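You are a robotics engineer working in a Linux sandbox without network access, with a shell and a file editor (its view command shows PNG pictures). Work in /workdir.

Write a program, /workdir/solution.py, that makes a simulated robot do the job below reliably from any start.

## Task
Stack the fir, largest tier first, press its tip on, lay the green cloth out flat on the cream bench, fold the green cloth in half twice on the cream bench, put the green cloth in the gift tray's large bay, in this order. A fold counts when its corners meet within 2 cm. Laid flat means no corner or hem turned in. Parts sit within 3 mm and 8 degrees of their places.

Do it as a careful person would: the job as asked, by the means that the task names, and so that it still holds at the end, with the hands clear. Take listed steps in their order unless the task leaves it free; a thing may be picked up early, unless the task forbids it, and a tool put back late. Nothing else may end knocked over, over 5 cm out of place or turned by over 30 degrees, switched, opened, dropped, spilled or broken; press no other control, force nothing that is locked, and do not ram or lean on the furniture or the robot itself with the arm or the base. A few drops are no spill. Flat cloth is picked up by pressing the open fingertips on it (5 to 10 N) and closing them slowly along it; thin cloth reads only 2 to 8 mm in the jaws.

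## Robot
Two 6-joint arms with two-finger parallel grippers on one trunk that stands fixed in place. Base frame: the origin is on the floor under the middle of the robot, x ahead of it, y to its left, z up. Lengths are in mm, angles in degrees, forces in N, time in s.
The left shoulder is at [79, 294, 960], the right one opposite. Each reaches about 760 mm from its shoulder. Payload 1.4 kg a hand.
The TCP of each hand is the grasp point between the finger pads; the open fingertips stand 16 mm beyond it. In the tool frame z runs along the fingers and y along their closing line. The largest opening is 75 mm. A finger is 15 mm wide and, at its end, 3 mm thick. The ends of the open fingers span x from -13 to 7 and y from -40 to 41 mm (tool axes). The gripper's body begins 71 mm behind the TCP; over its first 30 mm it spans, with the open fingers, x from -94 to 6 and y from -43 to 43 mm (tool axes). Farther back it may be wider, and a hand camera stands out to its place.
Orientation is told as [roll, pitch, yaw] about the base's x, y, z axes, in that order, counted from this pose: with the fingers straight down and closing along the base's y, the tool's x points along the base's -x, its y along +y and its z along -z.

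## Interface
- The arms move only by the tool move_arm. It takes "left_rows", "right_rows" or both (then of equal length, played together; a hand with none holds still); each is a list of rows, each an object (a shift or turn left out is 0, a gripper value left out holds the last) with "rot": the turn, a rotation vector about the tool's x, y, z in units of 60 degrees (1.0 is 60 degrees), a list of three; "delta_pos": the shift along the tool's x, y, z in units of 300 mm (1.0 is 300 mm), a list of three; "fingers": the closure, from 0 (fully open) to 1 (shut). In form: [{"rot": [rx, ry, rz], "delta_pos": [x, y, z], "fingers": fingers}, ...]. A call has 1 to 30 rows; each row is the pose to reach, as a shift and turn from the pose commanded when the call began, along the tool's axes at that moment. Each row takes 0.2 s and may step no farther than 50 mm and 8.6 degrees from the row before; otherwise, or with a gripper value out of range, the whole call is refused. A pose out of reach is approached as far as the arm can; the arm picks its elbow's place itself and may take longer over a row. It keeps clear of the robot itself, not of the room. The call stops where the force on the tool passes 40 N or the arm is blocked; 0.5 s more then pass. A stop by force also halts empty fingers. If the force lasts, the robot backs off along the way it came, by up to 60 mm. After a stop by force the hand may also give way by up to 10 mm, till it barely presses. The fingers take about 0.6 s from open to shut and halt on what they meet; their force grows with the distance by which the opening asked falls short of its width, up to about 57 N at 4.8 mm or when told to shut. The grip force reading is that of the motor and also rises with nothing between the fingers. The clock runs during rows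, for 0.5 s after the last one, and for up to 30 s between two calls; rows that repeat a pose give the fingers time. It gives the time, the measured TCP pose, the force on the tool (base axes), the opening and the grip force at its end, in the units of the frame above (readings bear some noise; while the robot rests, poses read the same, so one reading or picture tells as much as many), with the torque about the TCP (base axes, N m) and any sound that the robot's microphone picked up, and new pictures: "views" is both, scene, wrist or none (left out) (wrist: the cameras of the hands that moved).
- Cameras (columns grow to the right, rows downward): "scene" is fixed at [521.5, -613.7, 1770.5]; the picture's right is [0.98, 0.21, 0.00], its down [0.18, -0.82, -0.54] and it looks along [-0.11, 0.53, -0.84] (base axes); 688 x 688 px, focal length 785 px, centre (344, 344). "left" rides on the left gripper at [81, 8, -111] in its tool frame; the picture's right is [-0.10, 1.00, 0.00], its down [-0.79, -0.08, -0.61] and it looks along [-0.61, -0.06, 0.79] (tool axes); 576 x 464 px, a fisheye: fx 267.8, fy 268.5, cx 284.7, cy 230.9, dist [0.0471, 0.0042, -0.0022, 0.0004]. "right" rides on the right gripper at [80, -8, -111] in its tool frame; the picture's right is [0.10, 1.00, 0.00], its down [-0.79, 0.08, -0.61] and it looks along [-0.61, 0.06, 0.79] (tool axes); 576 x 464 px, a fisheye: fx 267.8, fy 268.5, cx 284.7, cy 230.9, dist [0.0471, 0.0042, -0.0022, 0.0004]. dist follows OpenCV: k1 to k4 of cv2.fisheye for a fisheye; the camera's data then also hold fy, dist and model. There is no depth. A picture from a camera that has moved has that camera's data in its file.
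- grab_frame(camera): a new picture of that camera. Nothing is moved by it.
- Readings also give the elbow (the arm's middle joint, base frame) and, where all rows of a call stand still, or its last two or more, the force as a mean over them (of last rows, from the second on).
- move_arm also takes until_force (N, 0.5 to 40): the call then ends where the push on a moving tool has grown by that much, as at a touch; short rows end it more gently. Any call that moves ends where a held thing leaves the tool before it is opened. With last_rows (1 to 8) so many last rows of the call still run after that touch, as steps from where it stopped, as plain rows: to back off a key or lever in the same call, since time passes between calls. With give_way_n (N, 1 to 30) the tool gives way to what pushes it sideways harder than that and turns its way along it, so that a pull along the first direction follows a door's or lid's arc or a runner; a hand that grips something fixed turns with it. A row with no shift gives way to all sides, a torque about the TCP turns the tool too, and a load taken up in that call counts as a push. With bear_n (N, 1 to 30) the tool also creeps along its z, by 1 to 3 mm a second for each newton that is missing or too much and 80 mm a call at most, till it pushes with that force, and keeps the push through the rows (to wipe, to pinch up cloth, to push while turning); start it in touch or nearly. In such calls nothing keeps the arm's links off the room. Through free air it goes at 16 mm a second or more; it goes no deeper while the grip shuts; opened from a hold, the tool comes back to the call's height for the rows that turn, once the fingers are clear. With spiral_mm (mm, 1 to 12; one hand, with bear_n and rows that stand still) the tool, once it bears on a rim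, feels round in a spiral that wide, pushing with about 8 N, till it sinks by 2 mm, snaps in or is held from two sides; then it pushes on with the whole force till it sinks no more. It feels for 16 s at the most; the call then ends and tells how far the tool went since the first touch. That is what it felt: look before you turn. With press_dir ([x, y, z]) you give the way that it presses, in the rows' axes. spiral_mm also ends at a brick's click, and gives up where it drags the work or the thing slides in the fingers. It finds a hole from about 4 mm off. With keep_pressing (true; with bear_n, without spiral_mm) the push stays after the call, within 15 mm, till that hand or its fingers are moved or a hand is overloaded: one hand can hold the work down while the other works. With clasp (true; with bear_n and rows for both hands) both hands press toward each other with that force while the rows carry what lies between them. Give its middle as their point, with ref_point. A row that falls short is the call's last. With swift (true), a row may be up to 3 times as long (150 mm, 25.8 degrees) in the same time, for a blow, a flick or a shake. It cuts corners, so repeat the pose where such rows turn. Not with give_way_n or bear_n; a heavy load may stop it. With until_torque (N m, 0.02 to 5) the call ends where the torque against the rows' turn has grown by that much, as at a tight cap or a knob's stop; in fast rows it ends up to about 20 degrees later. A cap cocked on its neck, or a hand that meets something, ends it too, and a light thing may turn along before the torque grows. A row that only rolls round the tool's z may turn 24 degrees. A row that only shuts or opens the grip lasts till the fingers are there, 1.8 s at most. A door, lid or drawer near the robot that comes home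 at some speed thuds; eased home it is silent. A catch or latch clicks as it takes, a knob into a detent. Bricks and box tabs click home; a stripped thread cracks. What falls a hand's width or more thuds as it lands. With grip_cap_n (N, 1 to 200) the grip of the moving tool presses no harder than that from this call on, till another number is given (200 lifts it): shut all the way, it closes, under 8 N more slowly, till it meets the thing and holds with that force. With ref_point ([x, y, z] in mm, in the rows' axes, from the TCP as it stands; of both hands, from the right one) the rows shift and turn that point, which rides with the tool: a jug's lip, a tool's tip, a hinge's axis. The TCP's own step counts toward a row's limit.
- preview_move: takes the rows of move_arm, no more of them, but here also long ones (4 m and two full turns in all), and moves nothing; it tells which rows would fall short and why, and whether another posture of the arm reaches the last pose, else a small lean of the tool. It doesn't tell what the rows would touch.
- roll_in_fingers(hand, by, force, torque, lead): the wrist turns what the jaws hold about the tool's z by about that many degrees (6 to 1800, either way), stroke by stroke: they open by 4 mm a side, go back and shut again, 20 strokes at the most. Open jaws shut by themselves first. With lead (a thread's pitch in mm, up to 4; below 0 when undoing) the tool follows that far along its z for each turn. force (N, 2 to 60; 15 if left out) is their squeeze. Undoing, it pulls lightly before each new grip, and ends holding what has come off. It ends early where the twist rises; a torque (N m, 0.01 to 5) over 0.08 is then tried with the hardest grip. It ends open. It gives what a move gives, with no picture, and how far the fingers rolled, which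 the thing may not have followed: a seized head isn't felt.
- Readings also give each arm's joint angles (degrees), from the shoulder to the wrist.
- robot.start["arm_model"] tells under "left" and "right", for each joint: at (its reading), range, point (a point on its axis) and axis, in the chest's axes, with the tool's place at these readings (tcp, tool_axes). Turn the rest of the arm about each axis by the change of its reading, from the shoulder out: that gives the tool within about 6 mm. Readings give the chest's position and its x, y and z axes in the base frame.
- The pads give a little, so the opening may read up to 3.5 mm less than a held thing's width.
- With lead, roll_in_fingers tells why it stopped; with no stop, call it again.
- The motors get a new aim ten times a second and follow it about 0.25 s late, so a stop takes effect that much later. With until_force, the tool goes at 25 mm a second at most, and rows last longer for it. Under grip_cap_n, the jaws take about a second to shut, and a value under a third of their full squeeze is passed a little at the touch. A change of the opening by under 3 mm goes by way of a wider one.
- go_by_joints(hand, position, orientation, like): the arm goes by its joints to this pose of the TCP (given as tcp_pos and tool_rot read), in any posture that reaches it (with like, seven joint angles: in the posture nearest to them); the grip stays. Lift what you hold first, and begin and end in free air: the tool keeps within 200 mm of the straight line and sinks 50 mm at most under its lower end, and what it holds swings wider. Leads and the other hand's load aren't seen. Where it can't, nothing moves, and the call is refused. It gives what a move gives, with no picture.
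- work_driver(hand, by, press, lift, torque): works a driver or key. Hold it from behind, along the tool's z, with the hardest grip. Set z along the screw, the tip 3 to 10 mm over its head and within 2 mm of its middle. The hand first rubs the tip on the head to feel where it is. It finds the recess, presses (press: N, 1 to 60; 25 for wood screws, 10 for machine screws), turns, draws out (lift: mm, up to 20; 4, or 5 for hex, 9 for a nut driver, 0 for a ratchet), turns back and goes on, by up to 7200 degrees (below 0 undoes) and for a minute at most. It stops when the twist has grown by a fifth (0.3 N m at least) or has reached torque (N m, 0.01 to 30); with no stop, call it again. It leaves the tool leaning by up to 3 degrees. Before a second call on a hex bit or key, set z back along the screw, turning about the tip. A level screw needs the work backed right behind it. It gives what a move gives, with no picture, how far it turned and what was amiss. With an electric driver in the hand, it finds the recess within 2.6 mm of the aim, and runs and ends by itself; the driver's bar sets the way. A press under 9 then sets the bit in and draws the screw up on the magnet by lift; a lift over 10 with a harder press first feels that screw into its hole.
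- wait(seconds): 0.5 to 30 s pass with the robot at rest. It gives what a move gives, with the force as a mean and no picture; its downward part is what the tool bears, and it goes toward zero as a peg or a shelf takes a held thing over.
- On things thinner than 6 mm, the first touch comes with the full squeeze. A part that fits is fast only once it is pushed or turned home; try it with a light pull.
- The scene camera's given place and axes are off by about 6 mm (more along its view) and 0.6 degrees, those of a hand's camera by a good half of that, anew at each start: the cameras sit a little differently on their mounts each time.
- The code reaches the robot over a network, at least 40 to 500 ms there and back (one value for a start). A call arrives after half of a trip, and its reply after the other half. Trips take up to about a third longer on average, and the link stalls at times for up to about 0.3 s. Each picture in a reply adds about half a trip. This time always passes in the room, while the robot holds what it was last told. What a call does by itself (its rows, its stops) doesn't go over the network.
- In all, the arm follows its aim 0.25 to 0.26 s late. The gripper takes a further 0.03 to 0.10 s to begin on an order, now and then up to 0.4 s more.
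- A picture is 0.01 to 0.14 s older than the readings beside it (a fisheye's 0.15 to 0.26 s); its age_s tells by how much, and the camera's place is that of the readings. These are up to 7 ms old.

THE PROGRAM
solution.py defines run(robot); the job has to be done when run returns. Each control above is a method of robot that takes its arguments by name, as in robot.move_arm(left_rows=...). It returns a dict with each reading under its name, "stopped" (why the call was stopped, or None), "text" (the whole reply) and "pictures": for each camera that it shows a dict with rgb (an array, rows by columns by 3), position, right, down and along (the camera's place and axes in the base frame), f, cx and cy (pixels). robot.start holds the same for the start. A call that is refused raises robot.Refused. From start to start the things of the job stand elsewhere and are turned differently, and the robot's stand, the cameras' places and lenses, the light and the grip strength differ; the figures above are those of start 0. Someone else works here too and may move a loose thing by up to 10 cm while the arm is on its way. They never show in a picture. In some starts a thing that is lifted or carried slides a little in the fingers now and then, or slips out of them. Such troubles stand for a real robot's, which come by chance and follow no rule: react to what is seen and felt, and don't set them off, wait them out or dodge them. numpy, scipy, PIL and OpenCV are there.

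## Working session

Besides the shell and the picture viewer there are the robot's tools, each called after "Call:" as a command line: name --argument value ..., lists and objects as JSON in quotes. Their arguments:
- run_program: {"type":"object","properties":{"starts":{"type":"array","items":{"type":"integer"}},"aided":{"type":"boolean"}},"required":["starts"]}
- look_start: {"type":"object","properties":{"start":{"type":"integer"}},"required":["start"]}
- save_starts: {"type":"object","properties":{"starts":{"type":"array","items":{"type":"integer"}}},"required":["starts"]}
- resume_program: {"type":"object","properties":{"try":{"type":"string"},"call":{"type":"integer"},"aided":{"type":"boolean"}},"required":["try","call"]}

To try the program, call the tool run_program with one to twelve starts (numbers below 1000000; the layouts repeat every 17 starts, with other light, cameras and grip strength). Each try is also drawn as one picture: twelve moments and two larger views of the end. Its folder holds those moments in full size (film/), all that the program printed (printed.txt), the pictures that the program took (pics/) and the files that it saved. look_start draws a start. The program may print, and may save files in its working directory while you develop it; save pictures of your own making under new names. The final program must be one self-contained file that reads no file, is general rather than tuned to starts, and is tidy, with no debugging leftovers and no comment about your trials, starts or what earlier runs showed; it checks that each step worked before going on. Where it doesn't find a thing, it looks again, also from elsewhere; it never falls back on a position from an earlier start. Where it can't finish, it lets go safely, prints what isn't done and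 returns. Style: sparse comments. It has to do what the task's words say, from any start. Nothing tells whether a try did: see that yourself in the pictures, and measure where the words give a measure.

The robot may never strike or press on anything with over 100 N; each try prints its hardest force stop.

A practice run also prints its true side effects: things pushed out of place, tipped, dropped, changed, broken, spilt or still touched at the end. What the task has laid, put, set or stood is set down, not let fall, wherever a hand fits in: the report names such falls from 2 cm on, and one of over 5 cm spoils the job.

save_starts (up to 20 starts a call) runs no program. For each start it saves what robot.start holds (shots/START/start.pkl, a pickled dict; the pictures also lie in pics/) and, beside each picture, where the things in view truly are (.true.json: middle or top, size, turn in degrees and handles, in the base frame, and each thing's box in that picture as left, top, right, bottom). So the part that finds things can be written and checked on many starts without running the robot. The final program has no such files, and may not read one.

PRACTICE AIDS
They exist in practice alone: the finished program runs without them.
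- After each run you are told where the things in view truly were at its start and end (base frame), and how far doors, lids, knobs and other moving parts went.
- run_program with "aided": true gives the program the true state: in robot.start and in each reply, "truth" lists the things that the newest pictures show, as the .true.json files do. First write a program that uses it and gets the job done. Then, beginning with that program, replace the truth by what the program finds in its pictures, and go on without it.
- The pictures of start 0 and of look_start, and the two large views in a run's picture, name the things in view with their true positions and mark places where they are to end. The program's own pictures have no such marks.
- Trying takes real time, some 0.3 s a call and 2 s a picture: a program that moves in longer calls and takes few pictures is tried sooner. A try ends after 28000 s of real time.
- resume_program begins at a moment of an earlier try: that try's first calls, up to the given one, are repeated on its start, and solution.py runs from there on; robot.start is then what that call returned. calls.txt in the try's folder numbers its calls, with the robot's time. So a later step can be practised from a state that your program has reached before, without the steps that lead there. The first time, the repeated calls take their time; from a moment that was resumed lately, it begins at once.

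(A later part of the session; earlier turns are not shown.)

```bash
cd /workdir; cat src/c_arm.py src/d_cell.py
```

```text
# -------------------------------------------------------------------- arms

SHOULDER = {'left': np.array([60.0, 300.0, 960.0]), 'right': np.array([60.0, -300.0, 960.0])}
UPPER_ARM, FOREARM, ELBOW_KINK, WRIST_LINK = 264.0, 252.2, 13.76, 74.0
JOINT_RANGE = np.array([[-140, 140], [-60, 112], [27, 165], [-85, 85], [8, 172], [-114, 114]], float)
TCP = np.array([0.0, 0.0, -16.0])
WRIST = np.array([-44.0, 0.0, -182.4])
STIFFNESS = np.array([400.0, 400.0, 400.0, 20.0, 15.0, 10.0]) * 1000  # N mm a radian
FRICTION = 0.4
PLATFORM = (np.array([-20.0, 0.0, 0.0]), np.array([360.0, 860.0]), 793.0, 853.0)


def solve_arm(side, p, R):
    """Joint angles for poses; out of reach shows as an elbow below its range."""
    x, y, z = np.moveaxis(R, -1, 0)
    w = p + R @ WRIST - SHOULDER[side]
    out = at(unit(w[..., :2]), 0.0)
    pitch = np.degrees(np.arctan2(dot(z, out), z[..., 2])) % 360
    link = heading(pitch)
    span = np.stack([w[..., 2], norm(w[..., :2]) - 20], -1) - WRIST_LINK * link
    c = (dot(span, span) - UPPER_ARM ** 2 - FOREARM ** 2) / (2 * UPPER_ARM * FOREARM)
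    bend = np.degrees(np.arccos(np.clip(c, -1, 1)))
    lift = bearing(span) - bearing([UPPER_ARM, 0] + FOREARM * heading(bend))
    axis = link[..., 1:] * UP - link[..., :1] * out
    return np.stack([bearing(w), lift, bend + ELBOW_KINK - 100 * np.maximum(c - 1, 0), pitch - lift - bend - ELBOW_KINK,
                     np.degrees(np.arccos(dot(z[..., :2], perp(out)))),
                     np.degrees(np.arctan2(dot(y, axis), -dot(x, axis)))], -1)


def pose_arm(side, q):
    """A point on each joint's axis, the axes, and the hand's pose."""
    plane = turn([0, 0, q[0]])
    shoulder = SHOULDER[side] + 20 * plane[:, 0]
    elbow = shoulder + plane @ turn([0, q[1], 0]) @ UP * UPPER_ARM
    wrist = elbow + plane @ turn([0, q[1] + q[2] - ELBOW_KINK, 0]) @ UP * FOREARM
    link = plane @ turn([0, q[1] + q[2] + q[3] - 180, 0])
    centre = wrist - WRIST_LINK * link[:, 2]
    R = link @ turn([90 - q[4], 0, 0]) @ turn([0, 0, -q[5]]) @ DOWN
    points = np.array([SHOULDER[side], shoulder, elbow, wrist, centre, centre])
    axes = np.array([UP, plane[:, 1], plane[:, 1], plane[:, 1], link[:, 0], R[:, 2]])
    return points, axes, (centre - R @ WRIST, R)


def slack(side, p, R):
    """How far the joints are from their ends. The elbow counts half, as it turns fast near full stretch."""
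    q = solve_arm(side, p, R)
    return (np.minimum(q - JOINT_RANGE[:, 0], JOINT_RANGE[:, 1] - q) * [1, 1, 0.5, 1, 1, 1]).min(-1)


def lowest_corner(R):
    """From a hand's point to the corner on which its leaning fingertips touch down."""
    return R[:, 0] * (-13 if R[2, 0] > 0 else 6)


def hand_balls(p, R, gap):
    """The gripper and its camera as spheres (x, y, z, radius)."""
    finger = np.array([[3, 2, -2, 2], [-3, 2, -2, 2], [3, 3, -15, 3], [-13, 3, -16, 3], [3, 5, -30, 5],
                       [-25, 4, -33, 4], [0, 9, -52, 9], [-40, 4, -46, 4], [-60, 4, -55, 4],
                       [-76, 4, -60, 4], [-90, 4, -64, 4], [-3, 14, -80, 14], [-30, 14, -80, 14]], float)
    finger[:, 1] += gap / 2
    body = [[x, y, -102, 20] for x in (-12, -44, -76) for y in (-25, 25)]
    body += [[-44, 0, -135, 38], [-44, 0, -182, 36], [25, 0, -140, 10], [55, 0, -135, 12], [93, 0, -142, 24]]
    balls = np.vstack([finger, finger * [1, -1, 1, 1], body])
    return np.column_stack([p + balls[:, :3] @ R.T, balls[:, 3]])


def link_balls(side, p, R):
    """The arm as spheres: first its mount and upper arm (eight), then forearm and wrist."""
    (mount, shoulder, elbow, wrist, centre, _), axes, _ = pose_arm(side, solve_arm(side, p, R))
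    kink = np.cross(unit(wrist - elbow), axes[2]) * 45
    points = [mount - 70 * UP, *np.linspace(shoulder, elbow, 7), *np.linspace(elbow + kink, wrist, 7),
              centre + 55 * axes[4]]
    return np.column_stack([points, np.full(len(points), 44.0)])


def arm_balls(side, p, R, gap):
    return np.vstack([hand_balls(p, R, gap), link_balls(side, p, R)])


def lowest(balls):
    return (balls[:, 2] - balls[:, 3]).min()


def ball_gap(a, b):
    return (cdist(a[:, :3], b[:, :3]) - a[:, None, 3] - b[:, 3]).min()


def block_gap(balls, block):
    frame, size, low, high = block
    d = np.column_stack([np.abs(local(frame, balls)) - size / 2,
                         np.abs(balls[:, 2] - (low + high) / 2) - (high - low) / 2])
    return (norm(np.maximum(d, 0)) + np.minimum(d.max(1), 0) - balls[:, 3]).min()


def tray_gap(balls, tray):
    spots = local(tray, balls)
    outside = np.abs(spots) - TRAY_SIZE / 2
    hollows = [(size / 2 - np.abs(spots - centre)).min(1) for centre, size in ((BAY_CENTRE, BAY_SIZE), SMALL_BAY)]
    level = np.max([norm(np.maximum(outside, 0)) + np.minimum(outside.max(1), 0), *hollows], 0)
    d = np.column_stack([level, balls[:, 2] - TRAY_RIM_Z])
    return (norm(np.maximum(d, 0)) + np.minimum(d.max(1), 0) - balls[:, 3]).min()


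def pillar_gap(balls, centre, radius, top):
    d = np.column_stack([norm(balls[:, :2] - centre) - radius, balls[:, 2] - top])
    return (norm(np.maximum(d, 0)) + np.minimum(d.max(1), 0) - balls[:, 3]).min()


def screened(eye, points, balls):
    """Which points the spheres hide from the eye."""
    d, rays = balls[:, :3] - eye, unit(points - eye)
    depth = rays @ d.T
    return ((depth > 0) & ((d * d).sum(1) - depth ** 2 < (balls[:, 3] + 12) ** 2)).any(-1)


class Hand:
    """One arm: its readings, its last aim, and what the pictures told of its true pose."""

    # Spread of six joint zeros, two tilts and three shifts of the mount.
    FIXED = np.square([1.5, 1.5, 1.5, 2.5, 2.5, 4.5, 1.0, 1.3, 10, 10, 6])
    POSTURAL = np.square([0.3, 0.4, 0.4, 0.7, 0.7, 0.5, 0, 0, 1.5, 1.5, 1.5])
    PLAY = np.square([0.04, 0.04, 0.04, 0.15, 0.15, 0.15, 0, 0, 0.2, 0.2, 0.2])
    POSTURE_SCALE = np.array([25, 25, 30, 35, 25, 60])

    def __init__(self, side, reply):
        self.side = side
        self.read(reply)
        self.aim = self.reading
        self.gap = self.width
        self.fixes, self.fix_weights, self.bias = [], None, np.zeros(6)
        self.tip_pixels = [], []
        self.adrift = True
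        self.load = 0.0

    def read(self, reply):
        R = Rotation.from_euler('xyz', reply[self.side + '_tool_rot'], degrees=True).as_matrix() @ DOWN
        self.reading = np.array(reply[self.side + '_tcp_pos']) - R @ TCP, R
        self.width = reply[self.side + '_grip_width']
        self.torque = np.array(reply[self.side + '_ft_torque'])
        self.force = np.array(reply.get(self.side + '_mean force', reply[self.side + '_wrist_force']))

    def posture(self, p, R):
        """The joint angles, and how each source of error moves the hand."""
        q = solve_arm(self.side, p, R)
        points, axes, _ = pose_arm(self.side, q)
        points, axes = np.vstack([points, points[0], points[0]]), np.vstack([axes, np.eye(3)[:2]])
        return q, np.vstack([np.hstack([np.radians(np.cross(axes, p - points)), axes]), np.eye(6)[:3]]).T

    def kernel(self, a, b):
        near = np.exp(-0.5 * norm((a[0] - b[0]) / self.POSTURE_SCALE) ** 2)
        return (a[1] * (self.FIXED + near * self.POSTURAL)) @ b[1].T

    def error(self, p, R):
        """Mean and covariance of the twist from a read pose to the true one (a Gaussian process)."""
        here = self.posture(p, R)
        cov = self.kernel(here, here) + (here[1] * self.PLAY) @ here[1].T
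        if not self.fixes:
            return np.zeros(6), cov
        cross = np.hstack([self.kernel(here, fix) for fix in self.fixes])
        gain = cross @ self.fix_weights
        return gain @ np.concatenate([fix[2] for fix in self.fixes]), cov - gain @ cross.T

    def learn(self, twist, cov, afresh):
        q, J = self.posture(*self.reading)
        if afresh:
            self.fixes = [fix for fix in self.fixes if norm((fix[0] - q) / self.POSTURE_SCALE) > 1.5]
        self.fixes = self.fixes[-59:] + [(q, J, twist, cov + (J * self.PLAY) @ J.T)]
        K = np.block([[self.kernel(a, b) + (a[3] if a is b else 0) for b in self.fixes] for a in self.fixes])
        self.fix_weights = np.linalg.inv(K)
        self.bias = self.error(*self.reading)[0]

    def truly(self, p, R):
        twist = self.error(p, R)[0]
        return p + twist[:3], turn(twist[3:]) @ R

    def as_read(self, p, R):
        read = p, R
        for _ in range(3):
            twist = self.error(*read)[0]
            read = p - twist[:3], turn(-twist[3:]) @ R
        return read

    def roughly(self, p, R):
        """As read, by the latest error alone."""
        return p - self.bias[:3], turn(-self.bias[3:]) @ R

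    def pushing(self, p, R, force, sliding=0.0):
        """The pose to aim at so that the soft joints press down with a force at this one, sliding in a direction."""
        J = self.posture(*self.as_read(p, R))[1][:, :6]
        twist = J @ np.degrees(np.degrees(force * (FRICTION * sliding - UP) @ J[:3]) / STIFFNESS)
        return p + twist[:3], turn(twist[3:]) @ R

    def reaches(self, p, R):
        return slack(self.side, *self.as_read(p, R)) > 0

    @property
    def pose(self):
        return self.truly(*self.reading)

    @property
    def balls(self):
        return arm_balls(self.side, *self.pose, self.width)

    def eye(self, picture):
        """The hand's picture, its camera placed as the fingertips in it show."""
        view, (p, R) = View(picture), self.reading
        weight, pull = 1e-3 * np.eye(3), np.zeros(3)
        for tip, pixels in zip(np.array([[5.2, -39.8, 0], [5.2, 39.8, 0]]) @ R.T + p, self.tip_pixels):
            pixel = find_fingertip(view, view.project(tip)) if self.width > 74 else None
            if pixel is not None:
                pixels.append(pixel)
            if pixels:
                ray = view.rays(np.median(pixels, 0))
                across = np.eye(3) - np.outer(ray, ray)
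                weight, pull = weight + across, pull + across @ (tip - view.t)
        view.t = view.t + np.linalg.solve(weight, pull)
        half = self.width / 2
        shape = np.array([[10, half + 7, 3], [14, half + 24, -62], [14, 52, -90], [5, 45, -130], [0, 35, -190]])
        mask = np.zeros(view.blind.shape, np.uint8)
        cv2.fillPoly(mask, [np.int32(view.project(np.vstack([shape, shape[::-1] * [1, -1, 1]]) @ R.T + p))], 1)
        view.gripper = mask > 0
        return view


def find_fingertip(view, pixel):
    """The apex of the dark finger near a pixel, if it stands against a plain bright ground."""
    u, v = np.int32(pixel) - 16
    patch = cv2.resize(view.rgb[v:v + 32, u:u + 32].max(2), None, fx=4, fy=4)
    ground = np.percentile(patch[:16], 5)
    _, labels = cv2.connectedComponents(np.uint8(patch < (ground + patch.min()) / 2))
    if ground < 70 or not labels[-1].any():
        return None
    rows, columns = np.nonzero(labels == np.bincount(labels[-1][labels[-1] > 0]).argmax())
    if np.ptp(columns[rows <= rows.min() + 16]) > 44:
        return None
    return np.array([columns[rows <= rows.min() + 4].mean(), rows.min()]) / 4 - 0.375 + [u, v]


# ------------------------------------------------------- moving and looking

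class Cell:
    """The robot and what it knows of the bench."""

    def __init__(self, robot):
        self.robot = robot
        self.left, self.right = Hand('left', robot.start), Hand('right', robot.start)
        self.hands = self.left, self.right
        self.camera = View(robot.start['pictures']['scene'])
        self.bench = self.tray = self.post = None
        self.parts = {}
        self.heard = ''

    def other(self, hand):
        return self.right if hand is self.left else self.left

    def drive(self, tracks, **options):
        """Play rows of (position, rotation, gap), given as read. Tells whether they ran to the end."""
        views = options.pop('views', None)
        # A picture is older than its readings, so the arms rest before it.
        count = max(len(track) for track in tracks.values()) + 2 * bool(views)
        for first in range(0, count, 30):
            rows = {}
            for hand, track in tracks.items():
                p0, R0 = hand.aim
                track = (track + track[-1:] * count)[first:min(first + 30, count)]
                rows[hand.side + '_rows'] = [
                    {'delta_pos': (R0.T @ (p + R @ TCP - p0 - R0 @ TCP) / 300).tolist(),
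                     'rot': (turn_of(R0.T @ R) / 60).tolist(),
                     'fingers': float(np.clip(1 - gap / 75, 0, 1))} for p, R, gap in track]
                hand.aim, hand.gap = track[-1][:2], track[-1][2]
            if views and first + 30 >= count:
                options['views'] = views
            self.reply = self.robot.move_arm(**rows, **options)
            self.heard += self.reply.get('heard', '')
            cut = bool(self.reply['stopped']) or 'out of reach' in self.reply['text']
            for hand in self.hands:
                hand.read(self.reply)
                if hand in tracks and cut:
                    hand.aim, hand.adrift = hand.reading, True
            for hand in tracks: trace(self, hand, count, options)  #dev
            if cut:
                return False
        return True

    def follow(self, ways, step=30.0, swing=7.0, rest=0, **options):
        """Move hands together through true poses (position, rotation[, gap]) on straight lines."""
        knots = {}
        for hand, way in ways.items():
            knots[hand] = [(*hand.aim, hand.gap)]
            for p, R, *gap in way:
                knots[hand].append((*hand.as_read(p, R), gap[0] if gap else knots[hand][-1][2]))
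        tracks = {hand: [] for hand in ways}
        for legs in zip(*(zip(k, k[1:]) for k in knots.values())):
            rows = max(max(norm(b[0] - a[0]) / step, norm(turn_of(a[1].T @ b[1])) / swing) for a, b in legs)
            for track, (a, b) in zip(tracks.values(), legs):
                for t in np.linspace(0, 1, max(1, int(np.ceil(rows - 0.1))) + 1)[1:]:
                    track.append((a[0] + t * (b[0] - a[0]), a[1] @ turn(t * turn_of(a[1].T @ b[1])),
                                  a[2] + t * (b[2] - a[2])))
        return self.drive({hand: track + track[-1:] * rest for hand, track in tracks.items()}, **options)

    def glide(self, hand, *pose, **options):
        return self.follow({hand: [pose]}, **options)

    def grip(self, hand, gap, **options):
        return self.drive({hand: [(*hand.aim, gap)] * 2}, **options)

    def clearance(self, hand, p, R, gap, without=None, alone=False):
        """The room that an arm has at a pose, the bench's top aside."""
        links, balls = link_balls(hand.side, p, R), hand_balls(p, R, gap)
        if hand.load:
            balls = np.vstack([balls, [[*at(p[:2] + hand.load * heading(a), p[2]), 2] for a in range(0, 360, 45)]])
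        # The robot guards its own body by the pose that it reads.
        read = np.column_stack([p - hand.bias[:3] + (balls[:, :3] - p) @ turn(hand.bias[3:]), balls[:, 3]])
        gaps = [block_gap(balls, PLATFORM) - 5, block_gap(read, PLATFORM) - 12, ball_gap(balls, links[:8])]
        balls = np.vstack([balls, links[4:]])
        if not alone:
            gaps.append(ball_gap(balls, arm_balls(self.other(hand).side, *self.other(hand).reading, 75)))
        if self.bench is not None:
            gaps.append(BENCH_SIZE[0] / 2 - (local(self.bench, balls)[:, 0] + balls[:, 3]).max())
            gaps.append(tray_gap(balls, self.tray))
        pillars = [(centre, part.radius, BENCH_Z + part.height) for part, centre in self.parts.items()]
        if self.post is not None:
            pillars += [(self.post, *size) for size in FIR_ENVELOPE]
        return min(gaps + [pillar_gap(balls, *pillar) for pillar in pillars if pillar[0] is not without])

    def route(self, hand, p, R, gap):
        """Read poses on a way by the joints, arching as high and wide as it must."""
        start, goal = solve_arm(hand.side, *hand.aim), solve_arm(hand.side, *hand.as_read(p, R))
        t, rng = np.linspace(0, 1, 61)[:, None], np.random.default_rng(0)
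        ramp = np.clip(np.minimum(t, 1 - t) * 4, 0, 1)
        rise = np.array([0, -1, 0, 1, 0, 0])
        detours = [(arch * rise, arch * rise) for arch in (0, 6, 12, 20, 30, 42)]
        detours += list(rng.uniform(5, 35, (70, 2, 1)) * rise + rng.normal(0, [12, 5, 18, 8, 15, 20], (70, 2, 6)))
        best = None
        for rank, (first, last) in enumerate(detours):
            s = np.clip((t - 0.17) / 0.66, 0, 1) if rank else t
            qs = start + s * (goal - start) + ramp * (first + s * (last - first))
            qs[1:-1] = np.clip(qs[1:-1], *(JOINT_RANGE + [-2, 2]).T)
            poses = [pose_arm(hand.side, q)[2] for q in qs]
            room = np.array([min(self.clearance(hand, *pose, max(gap, hand.width)),
                                 lowest(hand_balls(*pose, 75)) - BENCH_Z - 15) for pose in poses[::2]])
            ends = np.minimum(np.where(t[::2, 0] < 0.5, room[0], room[-1]) - 3, 25)
            lack = min((room - ends - ramp[::2, 0] * (25 - ends)).min(), 0)
            if best is None or lack > best[0] + 1:
                best = lack, poses
            if best[0] >= -1 - 0.05 * rank:
                break
        if best[0] < -2: say('   route lack', round(best[0], 1))  #dev
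        return best[1]

    def travel(self, hand, p, R, gap=None, step=42.0, again=True, **options):
        """Go through free air to a true pose."""
        gap = hand.gap if gap is None else gap
        if hand.adrift:
            self.restate_aim(hand)
        poses = [hand.aim] + self.route(hand, p, R, gap)[1:]
        joints = np.abs(np.diff([solve_arm(hand.side, *pose) for pose in poses], axis=0)).max(1)
        cost = np.cumsum([0] + [max(norm(b[0] - a[0]) / step, norm(turn_of(a[1].T @ b[1])) / 8, q / 10, 1e-6)
                                for a, b, q in zip(poses, poses[1:], joints)])
        track = []
        for mark in np.interp(np.linspace(0, cost[-1], int(cost[-1]) + 2)[1:], cost, np.arange(len(cost))):
            i = min(int(mark), len(poses) - 2)
            (pa, Ra), (pb, Rb), t = poses[i], poses[i + 1], mark - i
            track.append((pa + t * (pb - pa), Ra @ turn(t * turn_of(Ra.T @ Rb)), gap))
        return (self.drive({hand: track + track[-1:]}, **options)
                or again and not hand.load and self.travel(hand, p, R, gap, step / 2, False, **options))

    def restate_aim(self, hand):
        """Rows count from the last commanded pose, which is known only roughly after a move was cut short."""
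        q = np.clip(solve_arm(hand.side, *hand.aim), *JOINT_RANGE.T)
        p, R = pose_arm(hand.side, q)[2]
        try:
            self.reply = self.robot.go_by_joints(
                hand=hand.side, position=(p + R @ TCP).tolist(),
                orientation=Rotation.from_matrix(R @ DOWN).as_euler('xyz', degrees=True).tolist())
        except self.robot.Refused:
            say('   RESTATE refused')  #dev
            return
        hand.read(self.reply)
        hand.adrift = bool(self.reply['stopped'])
        hand.aim = hand.reading if hand.adrift else (p, R)
        say('   RESTATE'); trace(self, hand, 0, {})  #dev

    def hide_robot(self, view, hands):
        """Mark what the platform and these arms cover in a view."""
        view = view.posed(view.t, view.R)
        shape = view.blind.shape
        rays = view.rays(grid([1.5, 1.5], shape, 4)[..., ::-1])
        hidden = screened(view.t, view.t + rays, np.vstack([hand.balls for hand in hands]))
        frame, size, low, high = PLATFORM
        ends = [(at(frame[:2] + k * (size / 2 + 6), z) - view.t) / (rays + 1e-9) for k, z in ((-1, low), (1, high))]
        hidden |= np.maximum(np.minimum(*ends).max(-1), 0) < np.maximum(*ends).min(-1)
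        view.blind = view.blind | (cv2.resize(np.uint8(hidden), shape[::-1], interpolation=cv2.INTER_NEAREST) > 0)
        return view

    def picture(self, camera):
        """The picture that came with the last move, else a new one."""
        picture = self.reply['pictures'].pop(camera, None)
        return picture or self.robot.grab_frame(camera=camera)['pictures'][camera]

    def glance(self, hand):
        """The hand's view, placed by the edges of bench and tray; view.hand is the hand's true pose."""
        view, (p, R) = hand.eye(self.picture(hand.side)), hand.reading
        twist, cov = hand.error(p, R)
        view.blind = self.hide_robot(view.moved(twist, p), [self.other(hand)]).blind
        points, inward = room_edges(self.bench, self.tray, local(self.tray, view.t))
        blind = view.blind | view.gripper | (cv2.dilate(np.uint8(view.green > 0.15), np.ones((7, 7))) > 0)

        def draw(x):
            trial = view.moved(twist + x, p)
            return trial.project(points), trial.normals(points, inward)

        for doubt in (0, 1):
            cov = cov + doubt * np.diag(np.square([10, 10, 10, 1.5, 1.5, 1.5]))
            x, info, matched = fit_edges(view.grey, blind, draw, cov, 25, noise=1.5)
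            shown = (~pick(blind, draw(x)[0])).sum()
            found = matched.sum() >= max(15 + 25 * doubt, (0.55 + 0.2 * doubt) * shown)
            if found:
                break
        say('   glance' + '?' * doubt, hand.side, matched.sum(), '/', shown, 'twist', twist, 'x', x, 'sd', np.sqrt(np.diag(cov))[:3], np.sqrt(np.diag(np.linalg.inv(np.linalg.inv(cov) + info)))[:3])  #dev
        if not found:
            x = np.zeros(6)
        else:
            own = np.linalg.inv(info + 1e-4 * np.eye(6))
            hand.learn(twist + x + own @ np.linalg.solve(cov, x), own, afresh=doubt)
        view = view.moved(twist + x, p)
        view.hand = p + (twist + x)[:3], turn((twist + x)[3:]) @ R
        return view

    def stand_aside(self, hand, points):
        """Take an arm out of the scene camera's view of some points."""
        def hidden(balls):
            return screened(self.camera.t, points, balls).mean()

        outward, here = np.sign(SHOULDER[hand.side][1]), hand.pose[0]
        options = []
        for swing in (-25, 0, 25, 50, 75):
            for radius, z, lean in ((215, 985.0, 8), (300, 985.0, 8), (330, 1150.0, 40)):
                p = at(SHOULDER[hand.side][:2] + radius * heading(outward * swing), z)
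                R = attitude(outward * swing, lean)
                options.append((hidden(arm_balls(hand.side, p, R, 75)) + 1e-6 * norm(p - here) - 1e-5 * min(swing, 0), p, R))
        least, p, R = min(options, key=lambda option: option[0])
        if hidden(hand.balls) > least:
            self.travel(hand, p, R)

    def make_way(self, hand):
        """Draw an arm back over its own side."""
        outward = np.sign(SHOULDER[hand.side][1])
        p = hand.pose[0]
        if outward * p[1] < 270 or p[2] < 950:
            self.travel(hand, at(SHOULDER[hand.side][:2] + 215 * heading(outward * 25), 985.0), attitude(outward * 25, 8))

    def overlook(self, points):
        """The scene camera's view, with the arms clear of some points."""
        for hand in self.hands:
            self.stand_aside(hand, points)
        self.reply = {'pictures': {}}
        view = View(self.picture('scene')).posed(self.camera.t, self.camera.R)
        return self.hide_robot(view, self.hands)

    def peer(self, spot):
        """The nearer hand's view straight down at a spot."""
        hand = self.left if spot[1] > 0 else self.right
        self.warm_up(hand)
        self.make_way(self.other(hand))
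        radial = bearing(spot[:2] - SHOULDER[hand.side][:2])
        for short, twist in itertools.product((0, 60, -60, 130, 200, 300, 400), (0, 50, -50, 95, -95)):
            R = attitude(radial + twist, bearing([320, short * heading(twist)[0]]) - 16)
            p = at(spot[:2] - short * heading(radial), BENCH_Z + 320) - R @ [100, 0, -127]
            if slack(hand.side, *hand.roughly(p, R)) > 5 and self.clearance(hand, p, R, 75) > 20:
                self.travel(hand, p, R, 75, views='wrist')
                break
        view = self.glance(hand)
        view.blind = view.blind | view.gripper
        return view

    def bench_points(self):
        return at(place(self.bench, grid(-BENCH_SIZE / 2 + 20, BENCH_SIZE / 2, 45).reshape(-1, 2)), BENCH_Z)

    def on_bench(self, points, margin=0.0):
        return (np.abs(local(self.bench, points)) < BENCH_SIZE / 2 - margin).all(-1)

    def learn_room(self):
        """Find bench and tray, then let both hands find themselves over them."""
        for far in (800, 500, 650):
            room = find_room(self.overlook(at(grid([200, -500], [far, 500], 50).reshape(-1, 2), BENCH_Z)))
            if room:
                break
        else:
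            raise Failed('the bench and the tray were not found')
        self.camera, self.bench, self.tray = room
        say('room', self.bench, self.tray)  #dev

    def note_tray(self, view):
        """Follow the tray, and the fir in it, if the scene camera shows that it has been moved."""
        tray = find_tray(view, self.bench)
        say('   tray', None if tray is None else tray - self.tray)  #dev
        if tray is not None and norm((tray - self.tray) * [1, 1, 3]) > 4:
            self.post = None if self.post is None else place(tray, local(self.tray, self.post))
            self.tray = tray

    def warm_up(self, hand):
        """First fixes of a hand's true pose, from high above."""
        outward = np.sign(SHOULDER[hand.side][1])
        for x, y, z, yaw in ((410, 200, 980, 0), (380, 140, 900, -35), (410, 260, 940, 25), (370, 120, 980, -20)):
            if len(hand.fixes) >= 2:
                return
            self.make_way(self.other(hand))
            self.travel(hand, np.array([x, outward * y, z + 30.0 * (outward < 0)]), attitude(outward * yaw, 14), 75, views='wrist')
            self.glance(hand)
        if not hand.fixes:
            raise Failed(f'the {hand.side} camera does not see the bench')

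    def press(self, poses, force):
        """Lower hands onto what lies at their poses and bear on it. Returns the poses that do so."""
        self.follow({hand: [(p + 7 * UP, R)] for hand, (p, R) in poses.items()}, step=14, rest=2)
        free = {hand: 0.6 * hand.force[2] for hand in poses}
        aims = {hand: (p + (p - hand.pose[0]) * [0.6, 0.6, 0], R) for hand, (p, R) in poses.items()}
        for _ in range(6):
            self.follow({hand: [hand.pushing(*aims[hand], force)] for hand in poses}, step=5, rest=2)
            lack = {hand: 0.4 * (aims[hand][0][2] - hand.pose[0][2]) + 0.35 * (force + free[hand] - hand.force[2])
                    for hand in poses}
            if all(abs(depth) < 0.5 + 0.06 * force for depth in lack.values()):
                break
            aims = {hand: (p - lack[hand] * UP, R) for hand, (p, R) in aims.items()}
        return aims
```

```bash
cd /workdir; cat src/f_shape.py src/g_strokes.py src/z_main.py
```

```text
# ------------------------------------------------------- the cloth's shape

CLOTH_SIZE = np.array([374.0, 298.0])
HELD_WIDTH = 0.6


def find_outline(views, bench, z):
    """The largest green patch on the bench as counter-clockwise points 2 mm apart, or None.

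    Each place is judged by the first view that shows it.
    """
    low = -BENCH_SIZE / 2 - 10
    cells = at(place(bench, grid(low, -low, 1.0)), z)
    green = np.zeros(cells.shape[:2], np.float32)
    for view in views[::-1]:
        green = np.where(view.sample(view.blind, cells), green, view.sample(view.green, cells))
    green = cv2.GaussianBlur(green, (0, 0), 1.0)
    if (green > 0.07).sum() < 8000:
        return None
    mask = np.uint8(green > 0.4 * np.median(green[green > 0.07]))
    mask = cv2.morphologyEx(cv2.morphologyEx(mask, cv2.MORPH_OPEN, np.ones((3, 3))), cv2.MORPH_CLOSE, np.ones((9, 9)))
    contour = max(cv2.findContours(mask, cv2.RETR_EXTERNAL, cv2.CHAIN_APPROX_NONE)[0], key=cv2.contourArea)
    points = gaussian_filter1d(contour[:, 0, ::-1] + low, 1.5, axis=0, mode='wrap')
    length = np.cumsum(norm(points - np.roll(points, 1, 0)))
    points = np.column_stack([np.interp(np.arange(length[0], length[-1], 2), length, c) for c in points.T])
    return place(bench, points) if area(points) > 8000 else None


def area(polygon):
    return cv2.contourArea(np.float32(polygon))


def centroid(polygon):
    moments = cv2.moments(np.float32(polygon))
    return np.array([moments['m10'], moments['m01']]) / moments['m00']


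def depth_in(polygon, point):
    return cv2.pointPolygonTest(np.float32(polygon), tuple(map(float, point)), True)


def outward_normals(outline):
    return -perp(unit(np.roll(outline, -4, 0) - np.roll(outline, 4, 0)))


def fit_sheet(outline, shown, size, expected=None):
    """Corners of the sheet of this size whose hems run along most of the outline; the first side is size[0] long."""
    normals, middle = outward_normals(outline) * shown[:, None], centroid(outline)
    angles, offsets = np.arange(0, 360, 2), np.arange(-120, 121, 2.0)
    facing = heading(angles) @ normals.T > np.cos(np.radians(17))
    reach = heading(angles) @ (outline - middle).T
    shift = heading(angles[:90]) @ (np.zeros(2) if expected is None else expected[:2] - middle)
    bands = []
    for width in size:
        votes = np.array([np.exp(-((r[f, None] - width / 2 - offsets) / 9) ** 2).sum(0) for r, f in zip(reach, facing)])
        votes = np.sqrt(votes[:90] + 10) + np.sqrt(votes[90:, ::-1] + 10)
        votes -= np.minimum(np.abs(offsets - shift[:, None]) * (0.01 if expected is None else 0.08), 3.5)
        bands.append((votes.max(1), offsets[votes.argmax(1)]))
    skew = wrap(angles[:90, None] - angles[:90] - 90, 180)
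    merit = bands[0][0][:, None] + bands[1][0] - (skew / 5) ** 2
    if expected is not None:
        merit -= 3 * (np.abs(wrap(angles[:90, None] - expected[2], 180)) > 45)
    i, j = np.unravel_index(merit.argmax(), merit.shape)
    sign = np.sign(perp(heading(angles[i])) @ heading(angles[j]))
    axes = np.array([heading(angles[i]), sign * heading(angles[j])])
    corners = middle + np.linalg.solve(axes, (box(size) + [bands[0][1][i], sign * bands[1][1][j]]).T).T
    return np.array([hem_crossing(outline, normals, *np.roll(corners, 1 - k, 0)[:3]) for k in range(4)])


def hem_crossing(outline, normals, before, corner, after):
    """Where the two hems would meet, judged from their stretches nearest to the corner."""
    rows, values = [], []
    for end, side in ((before, 1), (after, -1)):
        u = unit(end - corner)
        n = side * perp(u)
        s, d = (outline - corner) @ u, (outline - corner) @ n
        usable = (normals @ n > 0.94) & (np.abs(d) < 20) & (s > 0) & (s < norm(end - corner))
        A, line = np.column_stack([np.ones(len(s)), s / 100]), np.zeros(2)
        for spread in (15, 8, 5, 4):
            weights = usable * np.exp(-s / 60) / (1 + ((d - A @ line) / spread) ** 4)
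            line = np.linalg.solve(A.T @ (A * weights[:, None]) + np.diag([0.01, 0.3]), A.T @ (weights * d))
        rows.append(n - u * line[1] / 100)
        values.append(line[0])
    return corner + np.linalg.solve(rows, values)


class Sheet:
    """The cloth as it lies: its outline, and the corners that it would have if it lay flat."""

    def __init__(self, outline, shown, size, expected=None):
        self.outline, self.shown, self.size = outline, shown, size
        self.corners = fit_sheet(outline, shown, size, expected)
        c = self.corners
        self.frame = np.array([*c.mean(0), bearing(c[1] + c[2] - c[0] - c[3])])
        self.measured = norm(c - np.roll(c, -1, 0)).reshape(2, 2).mean(0)

    def flap(self):
        """Depth and outward normal of the largest corner that the outline lacks, taken to be turned in."""
        inner = np.array([p for p in self.outline if depth_in(self.corners, p) > -12] + [self.frame[:2]])
        normals = heading(self.frame[2] + np.arange(0, 360, 3))
        depths = (self.corners @ normals.T).max(0) - (inner @ normals.T).max(0)
        return depths.max(), normals[depths.argmax()]

    def facing(self, yaw):
        """The frame and the size, turned by quarter turns to point nearest to a yaw, and the corners in that order."""
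        turns = int(round(wrap(yaw - self.frame[2]) / 90))
        frame = np.array([*self.frame[:2], yaw + wrap(self.frame[2] - yaw, 90)])
        return frame, np.roll(self.size, turns), np.roll(self.corners, -turns, 0)

    def spots(self, margin, step):
        """Points on the cloth, at least so far from its outline."""
        points = grid(self.outline.min(0), self.outline.max(0), step).reshape(-1, 2)
        return points[[depth_in(self.outline[::3], point) > margin for point in points]]

    def shows_in(self, view):
        """Whether a hand's view has the outline where it was, rather than somewhere near."""
        points, normals = self.outline[self.shown][::6], outward_normals(self.outline)[self.shown][::6]
        shifts = grid([-120, -120], [121, 121], 8).reshape(-1, 2)
        green = cv2.morphologyEx(np.uint8(view.green > 0.05), cv2.MORPH_CLOSE, np.ones((15, 15)))
        kind = np.float32(np.where(view.blind | view.gripper, 0, np.where(green, 1, -1)))
        inside, outside = (view.sample(kind, at(points + k * normals + shifts[:, None], BENCH_Z + 2)) for k in (-10, 10))
        fits = (inside - outside > 1.5).sum(1)
        say('   shows', fits.max(), round(fits[norm(shifts) < 20].max() / max(fits.max(), 1), 2))  #dev
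        return fits[norm(shifts) < 20].max() >= 0.9 * fits.max() - 3


# ------------------------------------------------------ hands on the cloth

HOVER = 40.0
PINCH_GAP = 50.0
FINGER_WEB = np.array([-90.0, 0.0, -60.0])
TILTS = at(grid([-84, -84], [85, 85], 4).reshape(-1, 2), 0.0)


def touch_pose(xy, R, rise=0.0):
    """The pose whose fingertips are on the cloth at a point of the bench, or so far above it."""
    corner = lowest_corner(R) * (abs(R[2, 0]) > 0.05)
    return at(xy, BENCH_Z + 1 + rise) - corner * [0.6, 0.6, 1], R


def tilted_way(hand, poses):
    """The poses, each tilted as far as the arm needs to reach it."""
    turns = Rotation.from_rotvec(TILTS, degrees=True).as_matrix()
    spare = np.array([slack(hand.side, p, turns @ R) for p, R in (hand.as_read(*pose) for pose in poses)])
    wanted = np.minimum(np.arange(len(poses)) + 1, 4.5)
    tilts = np.zeros((len(poses), 3))
    for _ in range(3):
        tilts[1:-1] = gaussian_filter1d(tilts, 0.8, axis=0, mode='nearest')[1:-1]
        tilts = TILTS[(np.minimum(spare, wanted[:, None]) - 0.05 * cdist(tilts, TILTS)).argmax(1)]
    return [(p, turn(tilt) @ R) for (p, R), tilt in zip(poses, tilts)]


def stages(*frames):
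    """Planar frames some 30 mm apart, through the given ones."""
    legs = [np.linspace(a, b, int(norm((b - a) * [1, 1, 3]) / 30) + 2)[1:] for a, b in zip(frames, frames[1:])]
    return np.vstack([frames[0], *legs])


def arc(start, end):
    """Planar frames that turn evenly about the one pole which takes the start to the end."""
    t, swing = np.linspace(0, 1, len(stages(start, end))), end[2] - start[2]
    chords = norm(end[:2] - start[:2]) * t * np.sinc(t * swing / 360) / np.sinc(swing / 360)
    return at(start[:2] + chords[:, None] * heading(bearing(end - start) + (t - 1) * swing / 2), start[2] + t * swing)


def carried(spots, frames):
    """The tracks of some spots that ride with the frames."""
    return np.stack([place(frame, local(frames[0], spots)) for frame in frames], -2)


def strain(mass, tracks):
    """How far cloth that moves on some tracks would be ahead of the fingers or beside them, and so apt to bunch."""
    line = np.linspace(tracks[0], tracks[-1], 7)[:, None, :-1]
    steps = np.diff(mass, axis=1)
    front, aside = dot(mass[:, :-1] - line, unit(steps)), dot(mass[:, :-1] - line, perp(unit(steps)))
    return np.sqrt(np.average((np.maximum(front, -0.1 * front) + 0.6 * np.abs(aside)).min(0) ** 2, weights=norm(steps) + 1e-9))


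def bite(yaw, slope, slant, spin=-90):
    """Jaws above and below a hem. They point along the yaw, downward by a slope and along the hem by a slant."""
    return attitude(yaw, 90 - slope) @ turn([0, 0, spin]) @ turn([0, -slant, 0])


def jaw_pose(tip, R, gap):
    """The pose and gap at which the lower fingertip is at a point."""
    return tip + gap / 2 * np.sign(R[2, 1]) * R[:, 1], R, gap


def finger_choices(cell, hand, track, swings, apart):
    """Ways for a shut hand's tip along a track, leaning to the side that apart names, as (merit, poses)."""
    tilts = TILTS[(norm(TILTS) < 56) & (TILTS % 8 == 0).all(1)]
    turns, found = Rotation.from_rotvec(tilts, degrees=True).as_matrix(), []
    for yaw in range(-150, 181, 30):
        upright = [attitude(yaw + swing, 0) for swing in np.broadcast_to(swings, len(track))]
        spare = np.array([np.minimum(*(slack(hand.side, *hand.roughly(at(xy, BENCH_Z + z), turns @ R)) for z in (0, 40)))
                          for xy, R in zip(track, upright)])
        spare[np.array([(turns @ R @ FINGER_WEB)[:, 2] < 16 for R in upright])] = -90
        for splay in (0, 16, 32) if apart.any() else (0,):
            lean = wish = splay * np.cross(UP, at(apart, 0.0))
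            for _ in range(2):
                best = (np.minimum(spare, 9) - 0.1 * cdist(lean, tilts)).argmax(1)
                lean = gaussian_filter1d(tilts[best], 0.8, axis=0, mode='nearest')
            if spare[np.arange(len(track)), best].min() < 5:
                continue
            poses = [touch_pose(xy, turn(tilt) @ R) for xy, tilt, R in zip(track, lean, upright)]
            room = min(cell.clearance(hand, *pose, 0, alone=True) for pose in poses)
            if room > 10:
                found.append((0.3 * min(room, 25) - 0.1 * norm(lean).max() - 0.1 * norm(lean - wish).max() - 0.005 * abs(yaw), poses))
    return found


def swept(hand, way):
    """The arm's spheres along a way and over its ends, where they are and where the robot's guard takes them to be."""
    poses = way[::2] + way[-1:] + [(p + HOVER * UP, R) for p, R in (way[0], way[-1])]
    return [arm_balls(hand.side, *version, 0) for pose in poses for version in (pose, hand.roughly(*pose))]


def finger_ways(cell, tracks, swings=0.0):
    """Give one or two tracks on the bench to the shut hands. Returns their poses, or None."""
    options = []
    for hands in (cell.hands, cell.hands[::-1]):
        if (any(norm(track - SHOULDER[hand.side][:2]).max() > 650 for hand, track in zip(hands, tracks))
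                or ((tracks[0] - tracks[-1])[:, 1] * np.sign(SHOULDER[hands[0].side][1])).min() < -10):
            continue
        choices = [[(merit, way, swept(hand, way)) for merit, way in finger_choices(cell, hand, track, swings, unit(track - other))]
                   for hand, track, other in zip(hands, tracks, tracks[::-1])]
        for option in itertools.product(*choices):
            merits, ways, balls = zip(*option)
            room = min(map(ball_gap, *balls)) if len(ways) > 1 else 50
            if room > 25:
                options.append((sum(merits) + 0.2 * min(room, 50), dict(zip(hands, ways))))
    for _, ways in sorted(options, key=lambda option: -option[0]):
        if all(slack(hand.side, *hand.as_read(*pose)) > 2 for hand, way in ways.items() for pose in way):
            return ways
    return None


def pinch_choices(cell, hand, frames):
    """Rotations with which a hand can pinch along each of some frames, as (merit, first pose, the arm's spheres)."""
    found = []
    for yaw, lean in itertools.product((90, 270), range(-25, 41, 5)):
        poses = [touch_pose(frame, attitude(frame[2] + yaw, lean), rise) for rise in (0, HOVER) for frame in frames]
        spare = min(slack(hand.side, *pose) for pose in poses)
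        if spare >= 4 and all(hand.reaches(*pose) for pose in poses):
            room = min(cell.clearance(hand, *pose, PINCH_GAP, alone=True) for pose in poses)
            if room > 10:
                found.append((0.5 * min(spare, 15) + 0.2 * min(room, 25) - 0.1 * abs(lean), poses[0],
                              [arm_balls(hand.side, *pose, PINCH_GAP) for pose in poses]))
    return found


def hoisting_ways(pinches, start, goal, hang):
    """Ways that hoist the cloth till it hangs free, lay it down trailing behind the hands, and draw them out.

    The frames lie midway between the pinches and point along the trailing cloth.
    """
    first, last, back = at(start, 0.0), at(goal, 0.0), at(heading(goal[2]), 0.0)
    top = last + (hang + 35) * back + (hang + 40) * UP
    knots = [first, at(first + 0.35 * (top - first), top[2]), top, last + (hang - 30) * back + (hang - 25) * UP,
             last + 8 * UP, last - 30 * back + 24 * UP, last - 30 * back + 50 * UP]
    legs = [[first]] + [np.linspace(a, b, int(norm(b - a) / 30) + 2)[1:] for a, b in zip(knots, knots[1:])]
    ends = np.cumsum([len(leg) for leg in legs])[[0, 2, 4, 6]]
    ways = {}
    for hand, (p, R) in pinches.items():
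        poses = []
        for k, middle in enumerate(np.vstack(legs), 1):
            about = turn(np.interp(k, [3, ends[1]], [0, wrap(goal[2] - start[2])]) * UP)
            tilt = turn(np.interp(k, ends[1:3], [0, 30]) * np.cross(back, UP))
            poses.append((middle + about @ (p - first), tilt @ about @ R))
        ways[hand] = tilted_way(hand, poses)
    return [{hand: way[a:b] for hand, way in ways.items()} for a, b in zip(ends, ends[1:])]


def passable(cell, ways):
    """Whether both hands have room and reach on ways that they go together."""
    return (all(hand.reaches(*pose) and cell.clearance(hand, *pose, 20, alone=True) > 8
                for hand, way in ways.items() for pose in way)
            and all(ball_gap(*(arm_balls(hand.side, *pose, 20) for hand, pose in zip(ways, poses))) > 12
                    for poses in zip(*ways.values())))


def plan_hoist(cell, spots, start, goals, hang):
    """The hands' poses for pinching the left and the right spot, and their ways to one of some goals, or None."""
    for goal in goals:
        choices = [pinch_choices(cell, hand, at(carried(spot, [start, goal]), [start[2], goal[2]]))
                   for hand, spot in zip(cell.hands, spots)]
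        options = []
        for option in itertools.product(*choices):
            merits, poses, balls = zip(*option)
            room = min(map(ball_gap, *balls))
            if room > 14:
                options.append((sum(merits) + 0.3 * min(room, 30), dict(zip(cell.hands, poses))))
        for _, pinches in sorted(options, key=lambda option: -option[0])[:8]:
            legs = hoisting_ways(pinches, start, goal, hang)
            if all(passable(cell, ways) for ways in legs):
                say('plan', start, goal, [Rotation.from_matrix(R @ DOWN).as_euler('xyz', degrees=True) for _, R in pinches.values()])  #dev
                return pinches, legs
    return None


def withdraw(cell):
    """Set down whatever the hands hold and take them clear of the bench."""
    for hand in cell.hands:
        try:
            p, R = hand.pose
            if hand.gap < 1 and hand.width > HELD_WIDTH:
                cell.glide(hand, at(p, BENCH_Z + 6), R, step=10, until_force=15)
                cell.grip(hand, min(hand.width + 20, 75))
            hand.load = 0.0
            cell.make_way(hand)
        except cell.robot.Refused as refusal:
            print(f'The {hand.side} hand could not withdraw: {refusal}')


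def run(robot):
    cell = Cell(robot)
    cloth = Cloth(cell)
    steps = [('find the bench', cell.learn_room), ('stack the fir and press its tip on', Fir(cell).build),
             ('lay the cloth flat', cloth.flatten), ('fold it once', cloth.fold_hanging),
             ('fold it again', cloth.fold_over), ('put it in the large bay', cloth.pack)]
    try:
        while steps:
            step(' pgfcbr'[len(steps)])  #dev
            steps[0][1]()
            steps.pop(0)
    except (Failed, robot.Refused) as reason:
        print(f'Stopped, since {reason}. Not done: {", ".join(name for name, _ in steps)}.')
    withdraw(cell)
```

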